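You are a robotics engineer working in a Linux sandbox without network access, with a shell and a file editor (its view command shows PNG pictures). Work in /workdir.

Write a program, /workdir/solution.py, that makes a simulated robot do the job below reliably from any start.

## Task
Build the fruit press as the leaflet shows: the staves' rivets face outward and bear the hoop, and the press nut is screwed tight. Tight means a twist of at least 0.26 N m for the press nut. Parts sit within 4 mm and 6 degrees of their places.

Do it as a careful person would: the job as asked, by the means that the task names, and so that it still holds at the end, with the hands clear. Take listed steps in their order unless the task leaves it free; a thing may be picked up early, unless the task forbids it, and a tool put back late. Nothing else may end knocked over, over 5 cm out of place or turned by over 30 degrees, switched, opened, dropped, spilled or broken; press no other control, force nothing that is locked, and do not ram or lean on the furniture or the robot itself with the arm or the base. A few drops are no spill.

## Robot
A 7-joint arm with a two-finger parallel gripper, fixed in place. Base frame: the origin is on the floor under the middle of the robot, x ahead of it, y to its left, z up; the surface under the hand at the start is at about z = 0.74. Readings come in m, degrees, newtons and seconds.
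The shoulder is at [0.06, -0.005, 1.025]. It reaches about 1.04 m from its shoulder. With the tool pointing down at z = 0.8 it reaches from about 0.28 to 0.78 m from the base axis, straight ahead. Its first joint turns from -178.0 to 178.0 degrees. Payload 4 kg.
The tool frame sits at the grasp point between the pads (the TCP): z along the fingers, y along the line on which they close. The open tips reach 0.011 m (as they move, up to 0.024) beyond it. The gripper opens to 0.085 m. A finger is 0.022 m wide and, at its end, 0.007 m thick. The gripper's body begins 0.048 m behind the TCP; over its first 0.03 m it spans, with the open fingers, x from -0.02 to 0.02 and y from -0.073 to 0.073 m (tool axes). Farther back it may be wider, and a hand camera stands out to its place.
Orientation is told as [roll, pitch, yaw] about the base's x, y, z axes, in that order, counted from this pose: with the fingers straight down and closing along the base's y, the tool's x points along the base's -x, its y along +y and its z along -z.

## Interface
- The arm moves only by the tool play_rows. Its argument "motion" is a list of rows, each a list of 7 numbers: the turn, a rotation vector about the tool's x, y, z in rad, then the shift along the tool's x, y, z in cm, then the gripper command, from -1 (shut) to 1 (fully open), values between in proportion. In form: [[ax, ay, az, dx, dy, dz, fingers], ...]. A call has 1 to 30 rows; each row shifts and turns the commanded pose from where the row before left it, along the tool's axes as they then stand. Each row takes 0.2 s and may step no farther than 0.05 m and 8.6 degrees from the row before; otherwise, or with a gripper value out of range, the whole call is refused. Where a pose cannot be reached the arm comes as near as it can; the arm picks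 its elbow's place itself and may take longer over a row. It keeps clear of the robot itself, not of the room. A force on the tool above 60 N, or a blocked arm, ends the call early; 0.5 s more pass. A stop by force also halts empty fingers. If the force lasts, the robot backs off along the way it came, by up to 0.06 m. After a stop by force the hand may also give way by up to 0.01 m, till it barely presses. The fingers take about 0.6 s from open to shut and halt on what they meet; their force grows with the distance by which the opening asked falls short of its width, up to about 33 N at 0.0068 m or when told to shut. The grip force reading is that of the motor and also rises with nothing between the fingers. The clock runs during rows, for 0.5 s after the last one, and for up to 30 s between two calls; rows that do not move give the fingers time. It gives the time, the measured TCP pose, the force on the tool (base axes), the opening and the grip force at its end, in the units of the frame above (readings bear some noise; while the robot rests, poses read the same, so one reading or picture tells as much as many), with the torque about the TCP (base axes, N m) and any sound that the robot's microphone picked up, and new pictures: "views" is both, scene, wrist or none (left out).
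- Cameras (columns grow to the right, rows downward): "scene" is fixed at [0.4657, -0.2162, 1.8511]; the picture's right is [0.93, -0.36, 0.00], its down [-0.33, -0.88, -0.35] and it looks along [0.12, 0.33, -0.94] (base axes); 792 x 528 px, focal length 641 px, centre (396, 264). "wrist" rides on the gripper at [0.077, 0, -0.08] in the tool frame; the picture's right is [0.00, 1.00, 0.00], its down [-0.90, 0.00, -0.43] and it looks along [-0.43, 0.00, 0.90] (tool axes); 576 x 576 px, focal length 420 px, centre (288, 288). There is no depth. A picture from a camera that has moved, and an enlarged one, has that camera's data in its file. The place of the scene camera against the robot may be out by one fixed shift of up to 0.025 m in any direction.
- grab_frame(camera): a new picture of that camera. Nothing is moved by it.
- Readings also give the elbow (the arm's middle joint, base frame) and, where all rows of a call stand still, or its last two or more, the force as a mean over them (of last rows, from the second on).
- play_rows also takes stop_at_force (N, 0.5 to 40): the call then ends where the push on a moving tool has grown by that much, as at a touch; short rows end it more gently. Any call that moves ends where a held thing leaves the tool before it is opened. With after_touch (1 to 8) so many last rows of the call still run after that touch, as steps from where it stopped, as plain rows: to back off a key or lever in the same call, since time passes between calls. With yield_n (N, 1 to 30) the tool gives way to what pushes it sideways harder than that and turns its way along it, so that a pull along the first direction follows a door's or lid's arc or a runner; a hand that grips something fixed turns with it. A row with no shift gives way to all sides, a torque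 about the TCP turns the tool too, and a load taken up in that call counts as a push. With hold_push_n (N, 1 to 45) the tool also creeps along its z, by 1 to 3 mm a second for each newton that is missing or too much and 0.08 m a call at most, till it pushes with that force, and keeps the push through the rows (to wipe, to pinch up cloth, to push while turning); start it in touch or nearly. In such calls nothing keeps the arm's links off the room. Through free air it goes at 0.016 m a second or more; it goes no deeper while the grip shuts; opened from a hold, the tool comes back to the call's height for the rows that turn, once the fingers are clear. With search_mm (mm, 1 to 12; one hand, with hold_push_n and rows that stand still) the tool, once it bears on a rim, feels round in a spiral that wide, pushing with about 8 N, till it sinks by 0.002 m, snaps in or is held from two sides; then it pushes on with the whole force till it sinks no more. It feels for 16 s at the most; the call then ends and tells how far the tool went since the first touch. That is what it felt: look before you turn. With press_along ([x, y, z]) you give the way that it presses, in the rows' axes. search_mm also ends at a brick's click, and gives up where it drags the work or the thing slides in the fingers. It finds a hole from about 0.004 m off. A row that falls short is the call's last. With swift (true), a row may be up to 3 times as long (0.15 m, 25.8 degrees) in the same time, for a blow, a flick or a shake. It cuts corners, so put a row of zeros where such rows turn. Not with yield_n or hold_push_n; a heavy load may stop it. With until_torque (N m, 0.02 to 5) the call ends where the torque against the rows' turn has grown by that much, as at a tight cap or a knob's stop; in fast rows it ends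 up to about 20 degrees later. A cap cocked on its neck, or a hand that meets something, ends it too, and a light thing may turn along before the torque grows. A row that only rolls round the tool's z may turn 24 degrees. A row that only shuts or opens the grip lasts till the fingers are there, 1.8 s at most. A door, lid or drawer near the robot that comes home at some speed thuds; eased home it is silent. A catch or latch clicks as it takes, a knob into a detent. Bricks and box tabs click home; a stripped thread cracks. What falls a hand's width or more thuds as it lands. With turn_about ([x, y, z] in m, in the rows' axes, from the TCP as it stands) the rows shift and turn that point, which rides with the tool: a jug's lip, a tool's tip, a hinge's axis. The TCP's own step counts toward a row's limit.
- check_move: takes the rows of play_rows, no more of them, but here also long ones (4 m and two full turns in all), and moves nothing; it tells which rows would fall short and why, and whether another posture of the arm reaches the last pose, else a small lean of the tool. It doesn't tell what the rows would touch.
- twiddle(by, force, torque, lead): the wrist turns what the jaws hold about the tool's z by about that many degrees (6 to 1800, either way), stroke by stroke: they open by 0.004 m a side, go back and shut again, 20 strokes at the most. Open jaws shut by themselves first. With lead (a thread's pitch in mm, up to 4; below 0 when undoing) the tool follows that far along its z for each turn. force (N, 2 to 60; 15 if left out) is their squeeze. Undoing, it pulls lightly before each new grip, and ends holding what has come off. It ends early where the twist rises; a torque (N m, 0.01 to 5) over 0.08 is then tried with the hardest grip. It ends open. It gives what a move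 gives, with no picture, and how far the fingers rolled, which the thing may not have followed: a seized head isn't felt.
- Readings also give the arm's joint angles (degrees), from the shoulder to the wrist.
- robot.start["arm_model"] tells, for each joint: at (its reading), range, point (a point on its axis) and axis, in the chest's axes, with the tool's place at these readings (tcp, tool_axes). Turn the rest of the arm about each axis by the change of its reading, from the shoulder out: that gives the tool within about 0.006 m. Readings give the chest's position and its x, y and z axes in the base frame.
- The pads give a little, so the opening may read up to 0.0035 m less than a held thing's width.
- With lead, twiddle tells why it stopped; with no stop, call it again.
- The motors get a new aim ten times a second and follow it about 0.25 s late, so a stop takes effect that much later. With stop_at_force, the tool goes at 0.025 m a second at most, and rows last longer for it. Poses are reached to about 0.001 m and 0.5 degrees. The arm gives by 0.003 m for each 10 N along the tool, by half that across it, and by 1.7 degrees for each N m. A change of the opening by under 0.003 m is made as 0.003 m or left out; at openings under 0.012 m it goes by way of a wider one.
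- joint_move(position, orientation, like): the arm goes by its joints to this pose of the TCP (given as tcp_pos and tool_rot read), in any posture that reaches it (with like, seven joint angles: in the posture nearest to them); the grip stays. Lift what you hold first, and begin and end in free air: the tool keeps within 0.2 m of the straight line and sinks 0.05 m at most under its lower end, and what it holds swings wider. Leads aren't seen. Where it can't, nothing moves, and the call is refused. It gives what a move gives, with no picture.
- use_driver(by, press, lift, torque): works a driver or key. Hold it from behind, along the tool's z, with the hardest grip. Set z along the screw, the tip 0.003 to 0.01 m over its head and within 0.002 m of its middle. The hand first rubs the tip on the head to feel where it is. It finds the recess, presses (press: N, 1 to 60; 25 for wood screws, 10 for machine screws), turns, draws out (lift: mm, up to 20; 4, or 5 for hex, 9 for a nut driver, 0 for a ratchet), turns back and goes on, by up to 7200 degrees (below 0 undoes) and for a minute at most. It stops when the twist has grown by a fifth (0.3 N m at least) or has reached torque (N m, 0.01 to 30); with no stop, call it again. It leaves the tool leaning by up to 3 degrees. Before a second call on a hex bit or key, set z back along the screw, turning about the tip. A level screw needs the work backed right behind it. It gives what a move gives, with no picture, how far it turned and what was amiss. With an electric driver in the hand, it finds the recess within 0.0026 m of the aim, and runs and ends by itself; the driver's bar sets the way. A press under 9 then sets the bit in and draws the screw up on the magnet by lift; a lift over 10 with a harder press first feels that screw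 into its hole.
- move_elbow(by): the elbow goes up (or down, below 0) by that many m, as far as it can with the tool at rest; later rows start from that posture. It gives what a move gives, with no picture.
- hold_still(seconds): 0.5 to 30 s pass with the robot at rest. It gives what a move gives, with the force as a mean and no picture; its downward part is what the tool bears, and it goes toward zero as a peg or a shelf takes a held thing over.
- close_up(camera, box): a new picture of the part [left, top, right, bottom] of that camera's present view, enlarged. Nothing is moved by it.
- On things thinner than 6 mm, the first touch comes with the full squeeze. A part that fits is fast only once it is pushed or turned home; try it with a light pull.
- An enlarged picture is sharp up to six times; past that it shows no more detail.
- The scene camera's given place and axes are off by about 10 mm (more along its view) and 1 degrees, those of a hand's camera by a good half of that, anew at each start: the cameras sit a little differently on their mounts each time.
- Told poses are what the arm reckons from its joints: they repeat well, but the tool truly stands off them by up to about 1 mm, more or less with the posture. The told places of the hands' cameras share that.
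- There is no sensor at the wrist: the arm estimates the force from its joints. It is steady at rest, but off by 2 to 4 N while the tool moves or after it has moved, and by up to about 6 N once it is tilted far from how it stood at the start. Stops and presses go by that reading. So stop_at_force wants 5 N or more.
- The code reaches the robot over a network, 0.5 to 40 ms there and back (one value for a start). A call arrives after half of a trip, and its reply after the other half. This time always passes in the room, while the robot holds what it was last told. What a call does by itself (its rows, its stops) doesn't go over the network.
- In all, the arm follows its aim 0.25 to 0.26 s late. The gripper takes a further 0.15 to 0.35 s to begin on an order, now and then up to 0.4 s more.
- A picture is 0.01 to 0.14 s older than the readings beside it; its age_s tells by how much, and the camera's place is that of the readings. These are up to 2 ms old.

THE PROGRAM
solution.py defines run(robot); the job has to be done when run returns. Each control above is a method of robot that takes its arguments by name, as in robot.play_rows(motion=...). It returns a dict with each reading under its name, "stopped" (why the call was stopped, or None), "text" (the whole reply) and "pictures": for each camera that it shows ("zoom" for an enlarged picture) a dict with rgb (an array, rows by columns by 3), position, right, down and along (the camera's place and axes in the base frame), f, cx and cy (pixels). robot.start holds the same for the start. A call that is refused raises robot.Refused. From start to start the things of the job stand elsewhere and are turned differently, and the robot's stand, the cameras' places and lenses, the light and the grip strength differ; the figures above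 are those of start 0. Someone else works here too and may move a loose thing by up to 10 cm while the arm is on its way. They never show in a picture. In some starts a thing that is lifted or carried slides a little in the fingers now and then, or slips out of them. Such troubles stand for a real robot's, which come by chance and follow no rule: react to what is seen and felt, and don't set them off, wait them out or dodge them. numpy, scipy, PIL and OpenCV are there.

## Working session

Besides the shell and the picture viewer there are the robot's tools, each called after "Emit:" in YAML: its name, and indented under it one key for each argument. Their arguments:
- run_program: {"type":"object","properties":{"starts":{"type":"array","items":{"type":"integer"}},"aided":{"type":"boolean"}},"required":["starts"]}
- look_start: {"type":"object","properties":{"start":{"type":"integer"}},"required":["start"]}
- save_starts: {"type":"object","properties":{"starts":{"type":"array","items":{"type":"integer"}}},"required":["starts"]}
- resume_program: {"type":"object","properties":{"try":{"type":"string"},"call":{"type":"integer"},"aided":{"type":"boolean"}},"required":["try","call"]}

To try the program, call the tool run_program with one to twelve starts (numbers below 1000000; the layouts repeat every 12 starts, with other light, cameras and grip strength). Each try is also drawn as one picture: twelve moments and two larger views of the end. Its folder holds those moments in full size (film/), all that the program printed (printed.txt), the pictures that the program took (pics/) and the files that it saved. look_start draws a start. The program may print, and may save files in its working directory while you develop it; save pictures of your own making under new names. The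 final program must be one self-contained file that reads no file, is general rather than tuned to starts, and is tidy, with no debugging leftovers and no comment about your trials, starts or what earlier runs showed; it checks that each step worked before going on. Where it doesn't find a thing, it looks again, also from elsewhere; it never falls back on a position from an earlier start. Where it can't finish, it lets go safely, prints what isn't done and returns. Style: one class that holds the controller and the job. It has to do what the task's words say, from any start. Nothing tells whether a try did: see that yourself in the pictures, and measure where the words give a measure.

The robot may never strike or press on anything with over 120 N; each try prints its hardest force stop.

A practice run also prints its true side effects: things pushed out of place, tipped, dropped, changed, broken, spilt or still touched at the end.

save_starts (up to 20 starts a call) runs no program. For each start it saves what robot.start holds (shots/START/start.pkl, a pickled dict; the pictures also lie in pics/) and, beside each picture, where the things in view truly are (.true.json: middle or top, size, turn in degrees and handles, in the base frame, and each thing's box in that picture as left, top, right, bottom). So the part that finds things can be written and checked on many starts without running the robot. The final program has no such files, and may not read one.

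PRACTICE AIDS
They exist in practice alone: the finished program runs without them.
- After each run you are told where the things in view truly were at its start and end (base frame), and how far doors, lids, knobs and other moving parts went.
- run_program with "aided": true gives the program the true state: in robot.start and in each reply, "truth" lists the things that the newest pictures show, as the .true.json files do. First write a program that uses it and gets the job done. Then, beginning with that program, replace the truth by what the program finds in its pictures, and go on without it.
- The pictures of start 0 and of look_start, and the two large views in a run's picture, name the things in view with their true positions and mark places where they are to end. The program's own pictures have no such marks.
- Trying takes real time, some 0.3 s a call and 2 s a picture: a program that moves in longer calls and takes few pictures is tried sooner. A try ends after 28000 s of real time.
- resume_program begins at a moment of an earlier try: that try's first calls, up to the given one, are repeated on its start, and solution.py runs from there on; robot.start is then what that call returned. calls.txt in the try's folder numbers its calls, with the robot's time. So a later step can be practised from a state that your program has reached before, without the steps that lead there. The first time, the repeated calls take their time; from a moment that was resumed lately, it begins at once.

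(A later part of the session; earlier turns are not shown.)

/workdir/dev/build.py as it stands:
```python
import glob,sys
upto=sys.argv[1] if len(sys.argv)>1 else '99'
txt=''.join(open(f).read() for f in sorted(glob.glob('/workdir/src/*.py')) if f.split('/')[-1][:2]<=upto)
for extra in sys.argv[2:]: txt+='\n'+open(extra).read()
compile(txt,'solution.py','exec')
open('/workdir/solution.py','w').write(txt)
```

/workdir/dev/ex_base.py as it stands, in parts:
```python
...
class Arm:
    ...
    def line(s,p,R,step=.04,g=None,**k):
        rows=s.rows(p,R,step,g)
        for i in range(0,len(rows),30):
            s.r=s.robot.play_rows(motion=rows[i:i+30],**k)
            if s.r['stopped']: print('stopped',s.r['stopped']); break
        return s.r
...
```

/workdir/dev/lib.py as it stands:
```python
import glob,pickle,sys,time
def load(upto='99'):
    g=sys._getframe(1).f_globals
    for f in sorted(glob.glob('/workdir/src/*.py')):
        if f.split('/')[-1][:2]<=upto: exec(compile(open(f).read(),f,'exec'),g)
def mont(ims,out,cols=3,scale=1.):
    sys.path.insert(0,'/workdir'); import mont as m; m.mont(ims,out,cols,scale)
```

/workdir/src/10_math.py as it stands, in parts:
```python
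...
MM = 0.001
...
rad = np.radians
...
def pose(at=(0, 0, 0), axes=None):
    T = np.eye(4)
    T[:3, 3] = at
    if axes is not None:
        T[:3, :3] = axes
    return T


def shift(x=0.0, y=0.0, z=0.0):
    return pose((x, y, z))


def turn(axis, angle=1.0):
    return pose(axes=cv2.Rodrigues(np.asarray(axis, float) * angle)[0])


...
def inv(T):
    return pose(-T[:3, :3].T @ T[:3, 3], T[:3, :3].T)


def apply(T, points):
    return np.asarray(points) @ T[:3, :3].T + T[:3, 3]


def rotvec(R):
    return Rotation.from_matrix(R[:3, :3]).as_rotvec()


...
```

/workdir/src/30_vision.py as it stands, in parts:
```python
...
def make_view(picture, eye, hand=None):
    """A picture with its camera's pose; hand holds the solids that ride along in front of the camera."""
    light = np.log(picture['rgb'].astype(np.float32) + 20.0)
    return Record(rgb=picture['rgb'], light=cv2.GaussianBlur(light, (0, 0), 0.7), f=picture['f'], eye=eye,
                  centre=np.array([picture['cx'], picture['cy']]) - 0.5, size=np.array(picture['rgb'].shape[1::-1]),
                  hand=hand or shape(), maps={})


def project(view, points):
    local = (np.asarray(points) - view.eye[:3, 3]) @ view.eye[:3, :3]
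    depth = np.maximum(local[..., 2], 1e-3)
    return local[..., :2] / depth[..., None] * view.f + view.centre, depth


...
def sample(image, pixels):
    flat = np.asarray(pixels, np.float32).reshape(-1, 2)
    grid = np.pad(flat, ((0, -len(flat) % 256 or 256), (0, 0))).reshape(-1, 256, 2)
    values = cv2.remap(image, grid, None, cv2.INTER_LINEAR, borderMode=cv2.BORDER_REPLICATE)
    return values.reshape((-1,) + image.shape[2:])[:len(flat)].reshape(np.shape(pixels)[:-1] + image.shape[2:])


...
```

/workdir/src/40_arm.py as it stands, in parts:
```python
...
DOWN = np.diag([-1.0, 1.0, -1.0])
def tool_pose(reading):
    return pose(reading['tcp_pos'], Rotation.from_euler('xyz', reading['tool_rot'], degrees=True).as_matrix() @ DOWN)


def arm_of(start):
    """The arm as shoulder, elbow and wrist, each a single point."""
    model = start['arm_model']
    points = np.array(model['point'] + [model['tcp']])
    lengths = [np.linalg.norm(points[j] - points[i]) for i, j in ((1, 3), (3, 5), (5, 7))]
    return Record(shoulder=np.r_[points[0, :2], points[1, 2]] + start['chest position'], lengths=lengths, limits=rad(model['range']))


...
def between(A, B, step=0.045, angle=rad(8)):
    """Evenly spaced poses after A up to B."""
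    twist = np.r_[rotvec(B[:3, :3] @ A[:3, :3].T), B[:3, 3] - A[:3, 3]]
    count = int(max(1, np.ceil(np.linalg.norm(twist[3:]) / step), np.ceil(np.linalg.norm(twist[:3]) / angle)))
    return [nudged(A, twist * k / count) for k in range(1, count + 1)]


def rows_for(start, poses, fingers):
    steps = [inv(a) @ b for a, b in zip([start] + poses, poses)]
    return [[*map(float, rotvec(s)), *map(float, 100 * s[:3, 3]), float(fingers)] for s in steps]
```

Emit:
run_program:
  starts: [9]

```text
start 9: the program ran to its end; ended at 66 s after 54 calls; force stops 0; side effects: none; picture: runs/005_start9/film.png
truly, at the start (base frame, m): press stave middle [0.299, 0.459, 0.758], turned -156.0 degrees; press stave middle [0.3, 0.588, 0.757], turned -134.0 degrees; press stave middle [0.177, 0.563, 0.766], turned 112.0 degrees; press stave middle [0.409, 0.406, 0.774], turned -99.0 degrees; press stave middle [0.304, 0.292, 0.757], turned 43.0 degrees; press stave middle [0.229, 0.382, 0.755], turned 134.0 degrees; press stave middle [0.593, 0.434, 0.758], turned -158.0 degrees; press stave middle [0.201, 0.399, 0.752], turned -48.0 degrees; press stave middle [0.318, 0.711, 0.754], turned 64.0 degrees; press stave middle [0.3, 0.47, 0.769], turned 127.0 degrees; pressing block middle [0.16, 0.573, 0.758], turned 58.0 degrees; pressing block middle [0.533, 0.535, 0.766], turned -122.0 degrees; drain tube middle [0.186, 0.532, 0.793], turned -137.0 degrees; press hoop middle [0.745, 0.186, 0.76], turned -45.0 degrees; pressing plate middle [0.601, 0.106, 0.767], turned -45.0 degrees; thrust disc middle [0.614, -0.048, 0.753], turned -36.0 degrees
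truly, at the end (base frame, m): press stave middle [0.299, 0.459, 0.758], turned -156.0 degrees; press stave middle [0.3, 0.588, 0.757], turned -134.0 degrees; press stave middle [0.177, 0.563, 0.766], turned 112.0 degrees; press stave middle [0.409, 0.406, 0.774], turned -99.0 degrees; press stave middle [0.304, 0.292, 0.757], turned 43.0 degrees; press stave middle [0.229, 0.382, 0.755], turned 134.0 degrees; press stave middle [0.593, 0.434, 0.758], turned -158.0 degrees; press stave middle [0.201, 0.399, 0.752], turned -48.0 degrees; press stave middle [0.318, 0.711, 0.754], turned 64.0 degrees; press stave middle [0.3, 0.47, 0.769], turned 127.0 degrees; pressing block middle [0.16, 0.573, 0.758], turned 58.0 degrees; pressing block middle [0.533, 0.535, 0.766], turned -122.0 degrees; drain tube middle [0.186, 0.532, 0.793], turned -137.0 degrees; press hoop middle [0.745, 0.186, 0.76], turned -45.0 degrees; pressing plate middle [0.601, 0.106, 0.767], turned -45.0 degrees; thrust disc middle [0.614, -0.048, 0.753], turned -36.0 degrees
al 3.0 err [-0.5  0.3 -0.1] [-0.2  0.  -0.1] q [37.7, 35.6, 3.3, 72.6, 34.2, 99.2, -127.2] sw -1 F [-1.7, 2.2, 1.4]
want [  19.   19.   29.   76.   -9.   88. -164.] 1.18
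  check every row is in reach 0.17
  rows 13 sim 3.2 real 1.6 err [-1.3 -0.2 -0.7] [ 0.3  0.2 -0.2] q [11.7, 17.8, 17.0, 75.5, -4.8, 87.6, -167.0] sw -5 F [-0.7, 3.0, -0.5]
want [-19.  19. -29.  76.   9.  88. 164.] 1.17
  check every row is in reach 0.12
  rows 40 sim 2.5 real 1.4 err [-0.4  0.1  0.7] [-0.2  0.1 -0.1] q [-31.2, 24.3, -49.7, 74.4, 18.1, 89.4, 156.0] sw 25 F [-0.9, 0.4, -0.7]
want [ 0. 45. -0. 48.  0. 52. -0.] 0.0
  check every row is in reach 0.1
  rows 23 sim 5.4 real 2.5 err [ 0.2  0.1 -0.7] [-0.  -0.1  0.2] q [-1.3, 45.3, -3.1, 47.8, 3.0, 52.0, -1.4] sw 5 F [-0.7, -0.7, 0.6]
want [ 35.   5.   0.  91.  -0.  84. -35.] 0.0
  check every row is in reach 0.13
  rows 14 sim 3.5 real 1.7 err [-1.4  0.4  1.4] [-0.2  0.2 -0.2] q [26.7, 5.6, -9.0, 91.0, 1.2, 83.5, -35.6] sw 2 F [-0.2, 1.4, 0.4]
want [   8.   44.   -0.  129.   -7. -102.    4.] 1.04
  check every row is in reach 0.1
  rows 17 sim 4.2 real 1.9 err [-0.3  1.2 -0.8] [-0.2 -0.4 -0.2] q [15.2, 43.5, 10.3, 129.5, -9.1, -100.6, -3.1] sw -6 F [-0.6, -2.4, 2.4]
  rows 1 sim 0.7 real 0.5 err [-1.   0.2  1.1] [0.1 0.4 0.3] q [15.0, 44.3, 10.2, 128.9, -8.8, -101.5, -3.7] sw -6 F [0.1, -2.0, 2.3]
1 0.0852 0.2
  rows 1 sim 1.3 real 0.6 err [ 1.  -0.1  0.5] [ 0.1 -0.2  0. ] q [15.2, 43.4, 10.3, 129.3, -8.6, -100.5, -3.3] sw -6 F [-0.5, -2.3, 2.9]
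0.5 0.0644 0.1
  rows 1 sim 1.3 real 0.6 err [ 0.  -0.6 -0.3] [-0.3  0.2 -0.3] q [15.4, 44.0, 10.2, 129.1, -9.5, -101.3, -3.0] sw -6 F [-1.1, -2.9, 1.7]
0 0.0424 0.0
  rows 1 sim 1.3 real 0.7 err [-0.1  0.5 -0.7] [ 0.1 -0.2  0. ] q [15.0, 43.6, 10.3, 129.4, -8.5, -100.8, -3.4] sw -6 F [-0.6, -2.7, 2.6]
-0.3 0.0292 0.0
  rows 1 sim 1.3 real 0.6 err [0.1 0.  0.6] [-0.   0.4  0.3] q [15.0, 44.2, 10.2, 129.0, -8.8, -101.6, -3.6] sw -6 F [-0.6, -3.9, 3.1]
-0.6 0.0172 0.1
  rows 1 sim 1.3 real 0.7 err [-0.1  0.   0.4] [ 0.1 -0.2  0. ] q [15.1, 43.6, 10.3, 129.3, -8.5, -100.6, -3.4] sw -6 F [-0.3, -2.9, 2.5]
-0.8 0.0088 0.1
  rows 1 sim 1.3 real 0.8 err [ 0.4 -0.6 -0.5] [-0.2  0.2 -0.3] q [15.4, 43.9, 10.1, 129.2, -9.5, -101.3, -3.0] sw -6 F [0.8, -1.2, 2.8]
-1 0.0 24.9
want [   8.   44.   -0.  129.   -7. -102.  -86.] 1.04
  check every row is in reach 0.11
  rows 12 sim 3.8 real 1.9 err [ 0.3  0.4 -0.2] [ 0.1 -0.3  0.2] q [-7.4, 46.2, -20.2, 128.4, -0.4, -102.9, -71.9] sw 16 F [0.1, -3.3, 2.7]
```

```bash
cd /workdir; head -32 runs/005_start9/printed.txt; cat > dev/grip.py <<'E'
from lib import *
load('40')
log=pickle.load(open('/workdir/runs/005_start9/log.pkl','rb'));D={l['name']:l for l in log}
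ims=[]
for n in ('g1','g0','g-0.6','side'):
    l=D[n];p=l['pic'];v=make_view(p,pose(p['position'],np.c_[p['right'],p['down'],p['along']]))
    k=3 if n!='side' else 2
    a,b=np.meshgrid((np.arange(540)-270)/k*MM,(60-np.arange(640)/k)*MM)
    P=np.stack([0*a,a,b],-1) if n!='side' else np.stack([a,0*a,b],-1)
    im=sample(v.rgb,project(v,apply(l['T'],P))[0]);im=(255*(im/255.)**.6).astype(np.uint8)
    for m in range(-300,301,20):
        c=(0,255,255) if m%100==0 else (0,130,130)
        cv2.line(im,(270+m*k,0),(270+m*k,640),c,1);cv2.line(im,(0,(60-m)*k),(540,(60-m)*k),c,1)
    ims.append(im)
ims+=[D['g0w']['pic']['rgb'],D['g-0.8w']['pic']['rgb']]
mont(ims,'/workdir/tmp/m.png',3)
E
cd dev; python3 grip.py
```

```text
[-5.7, 15.7, -37.3, 75.7, 9.4, 91.6, 149.7] 14.999999999999998 [-10.  15. -43.  77.  10.  92. 148.]
want [  0.  11.  -0.  85.  -0.  85. -30.] 0.0
  check every row is in reach 0.14
  rows 29 sim 6.4 real 3.1 err [-0.7  0.4  0. ] [ 0.1 -0.1  0.2] q [-0.1, 10.5, 0.2, 84.8, -0.1, 84.8, -29.9] sw 1 F [-0.8, 2.1, -1.1]
  rows 1 sim 0.8 real 0.5 err [ 0.1  0.  -0.2] [-0.1 -0.  -0.1] q [-0.1, 10.5, 0.1, 84.7, -0.1, 84.8, -29.8] sw 1 F [-0.5, 2.3, -1.2]
  rows 1 sim 0.7 real 0.4 err [0.  0.  0.1] [0. 0. 0.] q [-0.1, 10.5, 0.1, 84.8, -0.1, 84.8, -29.8] sw 1 F [-0.5, 2.3, -1.1]
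  rows 1 sim 0.7 real 0.4 err [0. 0. 0.] [0. 0. 0.] q [-0.1, 10.5, 0.1, 84.7, -0.1, 84.8, -29.8] sw 1 F [-0.6, 2.2, -1.1]
  rows 1 sim 0.7 real 0.4 err [ 0.5  0.1 -0.3] [ 0.  -0.1  0.1] q [-0.2, 10.6, 0.2, 84.6, -0.1, 84.9, -29.8] sw 1 F [0.0, 2.5, -0.3]
  rows 1 sim 0.8 real 0.4 err [ 0.6  0.  -0.3] [ 0.  -0.1  0.1] q [-0.2, 10.6, 0.2, 84.6, -0.1, 84.9, -29.8] sw 1 F [0.0, 2.5, -0.3]
  rows 1 sim 0.7 real 0.4 err [-0.8  0.1  0.5] [ 0.1  0.4 -0.4] q [0.0, 10.1, 0.0, 85.4, 0.1, 84.1, -29.5] sw 1 F [-0.3, 1.1, -1.0]
want [  11.   34.   -0.   59.   -0.   87. -101.] 0.0
  check every row is in reach 0.09
  rows 9 sim 2.4 real 1.2 err [-0.4 -0.1  1.3] [-0.2  0.3  0.2] q [15.4, 34.2, 9.9, 58.7, -5.3, 87.8, -97.1] sw -5 F [-1.4, 1.1, 0.4]
want [-15.  16.  -0. 105. -35.  18.  45.] 0.0
  check every row is in reach 0.16
  rows 15 sim 3.6 real 1.8 err [1.  0.5 0.1] [0.1 0.  0. ] q [-32.1, 17.4, -21.4, 104.2, -13.9, 16.0, 26.0] sw 8 F [-0.4, -0.6, -0.1]
want [ 13.   3.  -0. 131. -17.  -9.  15.] 0.59
  check every row is in reach 0.11
  rows 6 sim 2.0 real 1.1 err [-0.1  0.1 -0.9] [-0.1 -0.2 -0. ] q [5.2, 2.8, -8.1, 130.8, -20.1, -8.9, 18.3] sw 2 F [-0.5, -2.4, 0.9]
want [-15.  24.  -0.  92. -44.  82. 119.] 0.0
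  check every row is in reach 0.14
  rows 12 sim 3.4 real 1.5 err [-0.1  0.1  0.1] [-0.4  0.4 -0.3] q [-57.1, 52.9, -85.6, 90.8, 10.9, 65.3, 70.4] sw 63 F [0.1, -0.7, -2.2]
unreachable
want [  36.   36.   -0.   73.   36.  100. -129.] 0.45
  check every row is in reach 0.11
  rows 29 sim 6.4 real 3.0 err [-0.5  0.3 -0.1] [-0.2  0.  -0.1] q [37.7, 35.6, 3.3, 72.6, 34.2, 99.2, -127.2] sw -1 F [-1.7, 2.2, 1.4]
want [  19.   19.   29.   76.   -9.   88. -164.] 1.18
  check every row is in reach 0.17
  rows 13 sim 3.2 real 1.6 err [-1.3 -0.2 -0.7] [ 0.3  0.2 -0.2] q [11.7, 17.8, 17.0, 75.5, -4.8, 87.6, -167.0] sw -5 F [-0.7, 3.0, -0.5]
want [-19.  19. -29.  76.   9.  88. 164.] 1.17
  check every row is in reach 0.12
  rows 40 sim 2.5 real 1.4 err [-0.4  0.1  0.7] [-0.2  0.1 -0.1] q [-31.2, 24.3, -49.7, 74.4, 18.1, 89.4, 156.0] sw 25 F [-0.9, 0.4, -0.7]
```

View /workdir/tmp/m.png

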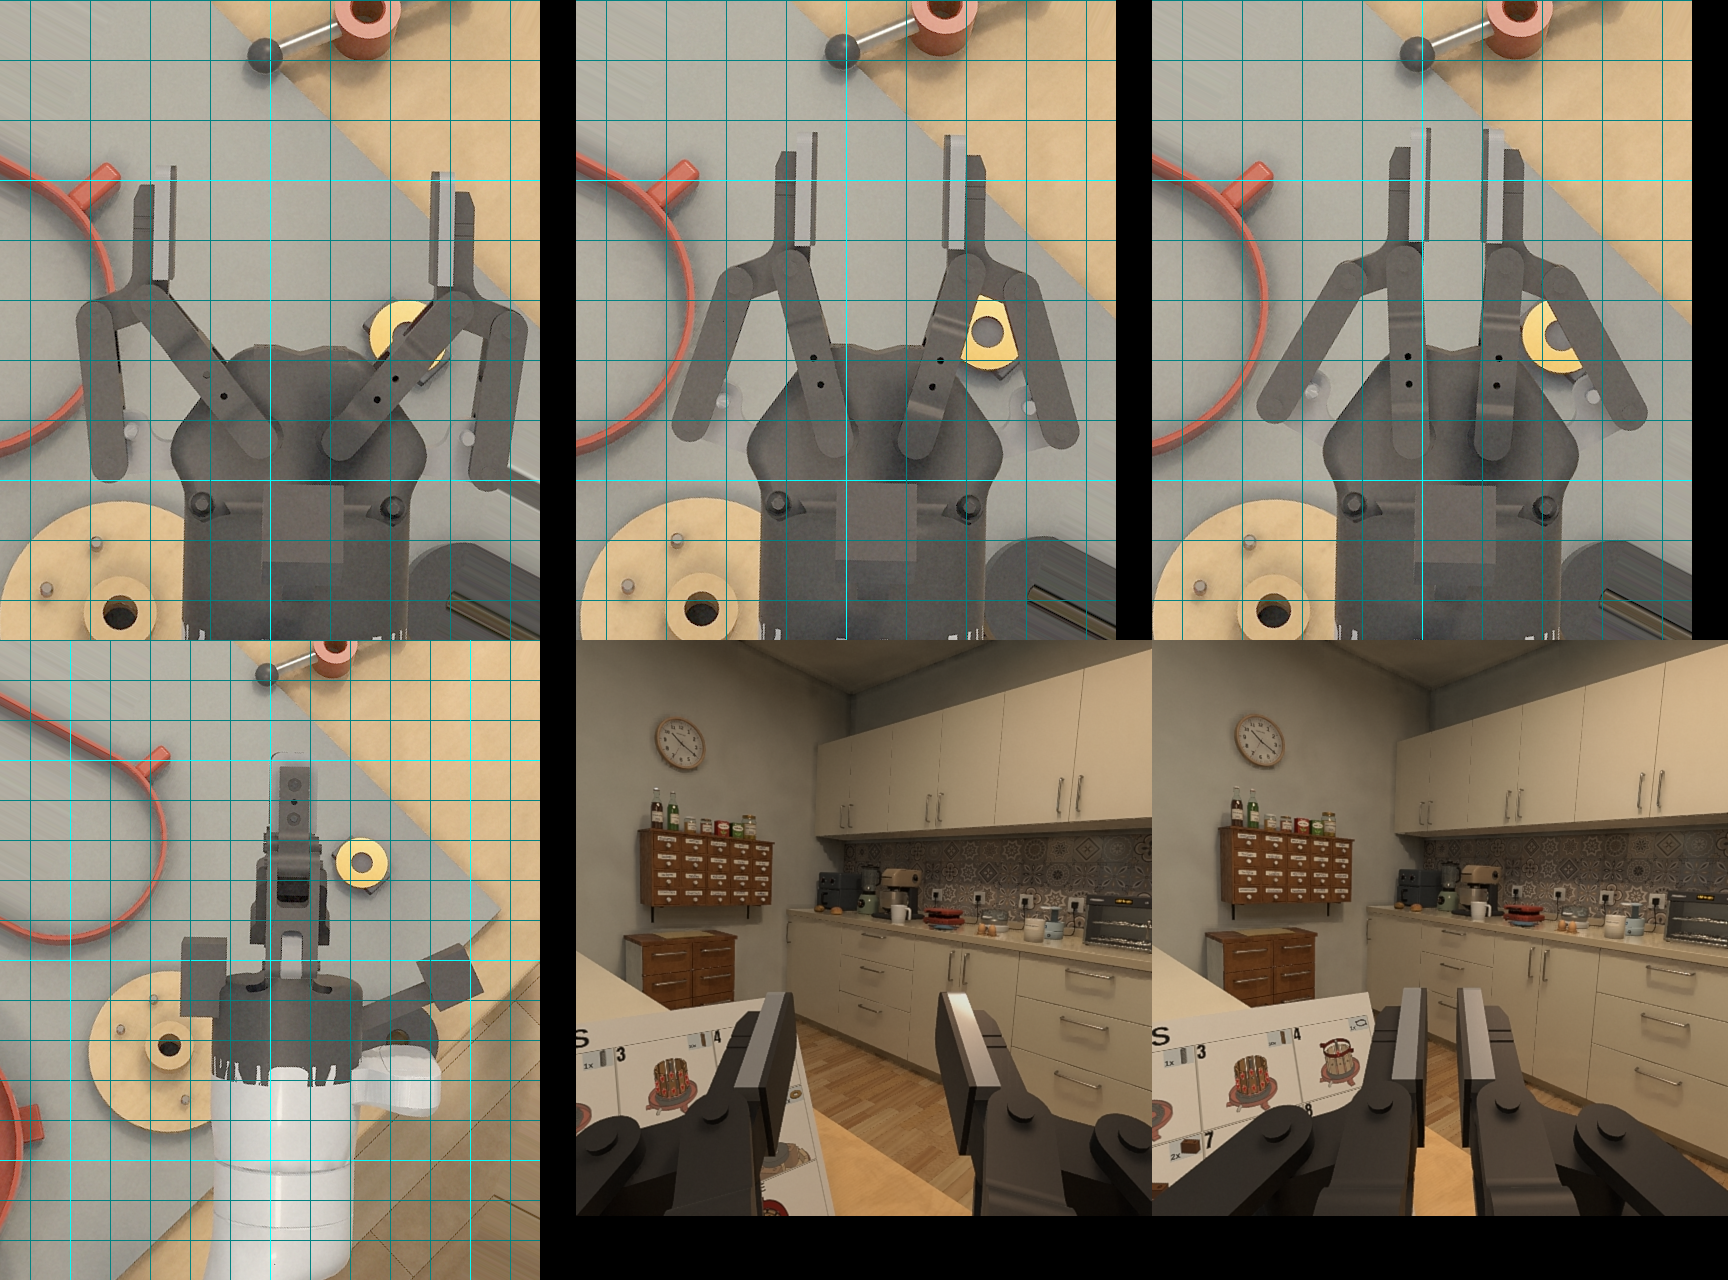

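```bash
cd /workdir; cat > dev/t_prec.py <<'E'
import time,pickle
def run(robot):
    arm=arm_of(robot.start); S=Record(r=robot.start,g=1.0); rng=np.random.default_rng(0)
    def now(): return tool_pose(S.r)
    S.cmd=now()
    def play(T,tag,step=.045,extra=0,**k):
        poses=between(S.cmd,T,step)+[T]*extra
        S.r=robot.play_rows(motion=rows_for(S.cmd,poses,S.g),**k);S.cmd=T
        N=now();print(tag,'err',np.round((N[:3,3]-T[:3,3])*1000,1),np.round(np.degrees(rotvec(N@inv(T))),1),'F',S.r['wrist_force'],S.r['stopped'] or '')
    T0=pose((.55,.1,1.05),turn(Z,rad(100))[:3,:3]@DOWN);play(T0,'go')
    for i in range(6): play(shift(*rng.normal(0,.04,3))@T0,'big')
    for i in range(4): play(shift(*rng.normal(0,.04,3))@T0,'big+3',extra=3)
    for i in range(4): play(shift(*rng.normal(0,.02,3))@T0,'slow',step=.005)
    play(T0,'home')
    for i in range(1,9): play(shift(x=.0003*i)@T0,'x+.3')
    for i in range(7,-1,-1): play(shift(x=.0003*i)@T0,'x-.3')
    for i in range(1,5): play(shift(y=.0005*i)@T0,'y+.5')
    for i in range(1,5): play(shift(z=-.002*i)@T0,'z-2')
    play(shift(z=-.04)@T0,'guard',stop_at_force=6);play(T0,'guard',stop_at_force=6)
    S.r=robot.hold_still(seconds=2);play(T0,'still')
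E
python3 dev/build.py 40 dev/t_prec.py
```

```text
(no output)
```

Emit:
run_program:
  starts: [9]

```text
start 9: the program ran to its end; ended at 46 s after 44 calls; force stops 0; side effects: none; picture: runs/006_start9/film.png
truly, at the start (base frame, m): press stave middle [0.299, 0.459, 0.758], turned -156.0 degrees; press stave middle [0.3, 0.588, 0.757], turned -134.0 degrees; press stave middle [0.177, 0.563, 0.766], turned 112.0 degrees; press stave middle [0.409, 0.406, 0.774], turned -99.0 degrees; press stave middle [0.304, 0.292, 0.757], turned 43.0 degrees; press stave middle [0.229, 0.382, 0.755], turned 134.0 degrees; press stave middle [0.593, 0.434, 0.758], turned -158.0 degrees; press stave middle [0.201, 0.399, 0.752], turned -48.0 degrees; press stave middle [0.318, 0.711, 0.754], turned 64.0 degrees; press stave middle [0.3, 0.47, 0.769], turned 127.0 degrees; pressing block middle [0.16, 0.573, 0.758], turned 58.0 degrees; pressing block middle [0.533, 0.535, 0.766], turned -122.0 degrees; drain tube middle [0.186, 0.532, 0.793], turned -137.0 degrees; press hoop middle [0.745, 0.186, 0.76], turned -45.0 degrees; pressing plate middle [0.601, 0.106, 0.767], turned -45.0 degrees; thrust disc middle [0.614, -0.048, 0.753], turned -36.0 degrees
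truly, at the end (base frame, m): press stave middle [0.299, 0.459, 0.758], turned -156.0 degrees; press stave middle [0.3, 0.588, 0.757], turned -134.0 degrees; press stave middle [0.177, 0.563, 0.766], turned 112.0 degrees; press stave middle [0.409, 0.406, 0.774], turned -99.0 degrees; press stave middle [0.304, 0.292, 0.757], turned 43.0 degrees; press stave middle [0.229, 0.382, 0.755], turned 134.0 degrees; press stave middle [0.593, 0.434, 0.758], turned -158.0 degrees; press stave middle [0.201, 0.399, 0.752], turned -48.0 degrees; press stave middle [0.318, 0.711, 0.754], turned 64.0 degrees; press stave middle [0.3, 0.47, 0.769], turned 127.0 degrees; pressing block middle [0.16, 0.573, 0.758], turned 58.0 degrees; pressing block middle [0.533, 0.535, 0.766], turned -122.0 degrees; drain tube middle [0.186, 0.532, 0.793], turned -137.0 degrees; press hoop middle [0.745, 0.186, 0.76], turned -45.0 degrees; pressing plate middle [0.601, 0.106, 0.767], turned -45.0 degrees; thrust disc middle [0.614, -0.048, 0.753], turned -36.0 degrees
err [-70.4  -3.8  34.4] [  0.2  -0.3 -39.1] F [0.0, 1.3, -0.8] 
big+3 err [-119.9    6.8   27.8] [  0.5  -0.5 -39.2] F [0.3, 2.0, 1.1] 
big+3 err [-95.8  11.9  27.9] [  0.3  -0.5 -39.1] F [-1.4, 0.6, 0.4] 
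big+3 err [-93.7  63.   27.1] [  0.3  -0.5 -39.1] F [-0.7, 1.3, 0.1] 
slow err [-87.9  49.9  27.7] [  0.4  -0.4 -39.1] F [-1.1, 0.5, 0.9] 
slow err [-90.2  27.5  28.2] [  0.4  -0.4 -39.1] F [-1.1, 1.3, 0.8] 
slow err [-88.9  44.4  28.3] [  0.3  -0.5 -39.1] F [0.9, 1.1, -0.7] 
slow err [-112.8   21.9   27.8] [  0.4  -0.4 -39.1] F [-1.1, 2.0, -0.3] 
home err [-90.6  35.8  27.3] [  0.1  -0.4 -39.1] F [-0.4, 0.7, 0.1] 
x+.3 err [-89.6  35.3  27.8] [  0.3  -0.5 -39.1] F [-0.4, 0.5, -0.8] 
x+.3 err [-89.9  35.3  27.8] [  0.3  -0.5 -39.1] F [-0.4, 0.6, -0.8] 
x+.3 err [-90.2  35.3  27.8] [  0.3  -0.5 -39.1] F [-0.4, 0.4, -0.8] 
x+.3 err [-89.4  34.6  27.8] [  0.3  -0.5 -39.1] F [-0.2, 0.7, -1.4] 
x+.3 err [-89.8  34.6  27.8] [  0.3  -0.5 -39.1] F [-0.3, 0.7, -1.3] 
x+.3 err [-90.1  34.6  27.8] [  0.3  -0.5 -39.1] F [-0.3, 0.7, -1.4] 
x+.3 err [-90.4  34.6  27.8] [  0.3  -0.5 -39.1] F [-0.2, 0.7, -1.3] 
x+.3 err [-90.4  33.6  27.7] [  0.3  -0.5 -39.1] F [-0.7, 1.6, -0.9] 
x-.3 err [-90.1  33.6  27.7] [  0.3  -0.5 -39.1] F [-0.7, 1.5, -0.8] 
x-.3 err [-90.4  34.8  27.6] [  0.3  -0.5 -39.1] F [-0.1, 1.3, -0.2] 
x-.3 err [-90.1  34.7  27.7] [  0.3  -0.5 -39.1] F [-0.2, 1.3, -0.2] 
x-.3 err [-89.8  34.7  27.7] [  0.3  -0.5 -39.1] F [-0.2, 1.3, -0.2] 
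x-.3 err [-89.5  34.7  27.7] [  0.3  -0.5 -39.1] F [-0.2, 1.3, -0.2] 
x-.3 err [-89.9  35.   27.5] [  0.3  -0.5 -39.1] F [0.6, 1.4, -0.4] 
x-.3 err [-89.6  35.   27.5] [  0.3  -0.5 -39.1] F [0.7, 1.3, -0.3] 
x-.3 err [-89.3  35.   27.5] [  0.3  -0.5 -39.1] F [0.7, 1.3, -0.3] 
y+.5 err [-89.   35.6  27.7] [  0.3  -0.5 -39.1] F [0.2, 0.6, -0.6] 
y+.5 err [-89.   35.1  27.7] [  0.3  -0.5 -39.1] F [0.1, 0.6, -0.5] 
y+.5 err [-88.4  35.6  27.7] [  0.3  -0.5 -39.1] F [-0.4, 0.5, 0.0] 
y+.5 err [-88.5  35.1  27.7] [  0.3  -0.5 -39.1] F [-0.3, 0.3, 0.0] 
z-2 err [-89.3  35.7  28.1] [  0.3  -0.5 -39.1] F [0.0, 1.2, 0.6] 
z-2 err [-89.4  35.5  27.8] [  0.3  -0.5 -39.1] F [-0.4, 1.3, 1.1] 
z-2 err [-89.3  35.6  27.9] [  0.3  -0.5 -39.1] F [-0.3, 1.3, 0.5] 
z-2 err [-89.4  35.7  27.7] [  0.3  -0.5 -39.1] F [0.7, 0.9, 0.1] 
guard err [-89.5  36.   27.5] [  0.2  -0.5 -39.1] F [-0.9, 1.5, 0.3] 
guard err [-90.4  35.9  28.1] [  0.3  -0.5 -39.1] F [-0.4, 1.0, -0.9] 
still err [-90.4  35.7  27.9] [  0.3  -0.5 -39.1] F [-0.3, 1.0, -1.0]
```

```bash
cd /workdir; head -22 $(ls -d runs/* | tail -1)/printed.txt
```

```text
go err [-44.   17.6  30.1] [  0.2  -0.1 -38.6] F [-0.6, 1.4, 0.6] 
big err [-50.5  23.    8.9] [  0.1  -0.2 -38.6] F [-0.8, 1.8, -0.6] 
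big err [-60.1  26.7   8.9] [  0.1  -0.3 -38.6] F [1.4, 2.5, 1.0] 
big err [-79.7 -25.5  34.1] [  0.5  -0.1 -39.1] F [-0.6, 1.1, -0.8] 
big err [-97.   52.9  33.4] [  0.3  -0.7 -39.2] F [0.0, 1.7, 0.2] 
big err [-77.   76.5  32.1] [  0.   -0.5 -39.1] F [0.0, 0.1, 0.3] 
big err [-100.1   39.2   33.1] [  0.4  -0.1 -39.1] F [-0.1, 0.8, -1.8] 
big+3 err [-70.4  -3.8  34.4] [  0.2  -0.3 -39.1] F [0.0, 1.3, -0.8] 
big+3 err [-119.9    6.8   27.8] [  0.5  -0.5 -39.2] F [0.3, 2.0, 1.1] 
big+3 err [-95.8  11.9  27.9] [  0.3  -0.5 -39.1] F [-1.4, 0.6, 0.4] 
big+3 err [-93.7  63.   27.1] [  0.3  -0.5 -39.1] F [-0.7, 1.3, 0.1] 
slow err [-87.9  49.9  27.7] [  0.4  -0.4 -39.1] F [-1.1, 0.5, 0.9] 
slow err [-90.2  27.5  28.2] [  0.4  -0.4 -39.1] F [-1.1, 1.3, 0.8] 
slow err [-88.9  44.4  28.3] [  0.3  -0.5 -39.1] F [0.9, 1.1, -0.7] 
slow err [-112.8   21.9   27.8] [  0.4  -0.4 -39.1] F [-1.1, 2.0, -0.3] 
home err [-90.6  35.8  27.3] [  0.1  -0.4 -39.1] F [-0.4, 0.7, 0.1] 
x+.3 err [-89.6  35.3  27.8] [  0.3  -0.5 -39.1] F [-0.4, 0.5, -0.8] 
x+.3 err [-89.9  35.3  27.8] [  0.3  -0.5 -39.1] F [-0.4, 0.6, -0.8] 
x+.3 err [-90.2  35.3  27.8] [  0.3  -0.5 -39.1] F [-0.4, 0.4, -0.8] 
x+.3 err [-89.4  34.6  27.8] [  0.3  -0.5 -39.1] F [-0.2, 0.7, -1.4] 
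x+.3 err [-89.8  34.6  27.8] [  0.3  -0.5 -39.1] F [-0.3, 0.7, -1.3] 
x+.3 err [-90.1  34.6  27.8] [  0.3  -0.5 -39.1] F [-0.3, 0.7, -1.4] 
```

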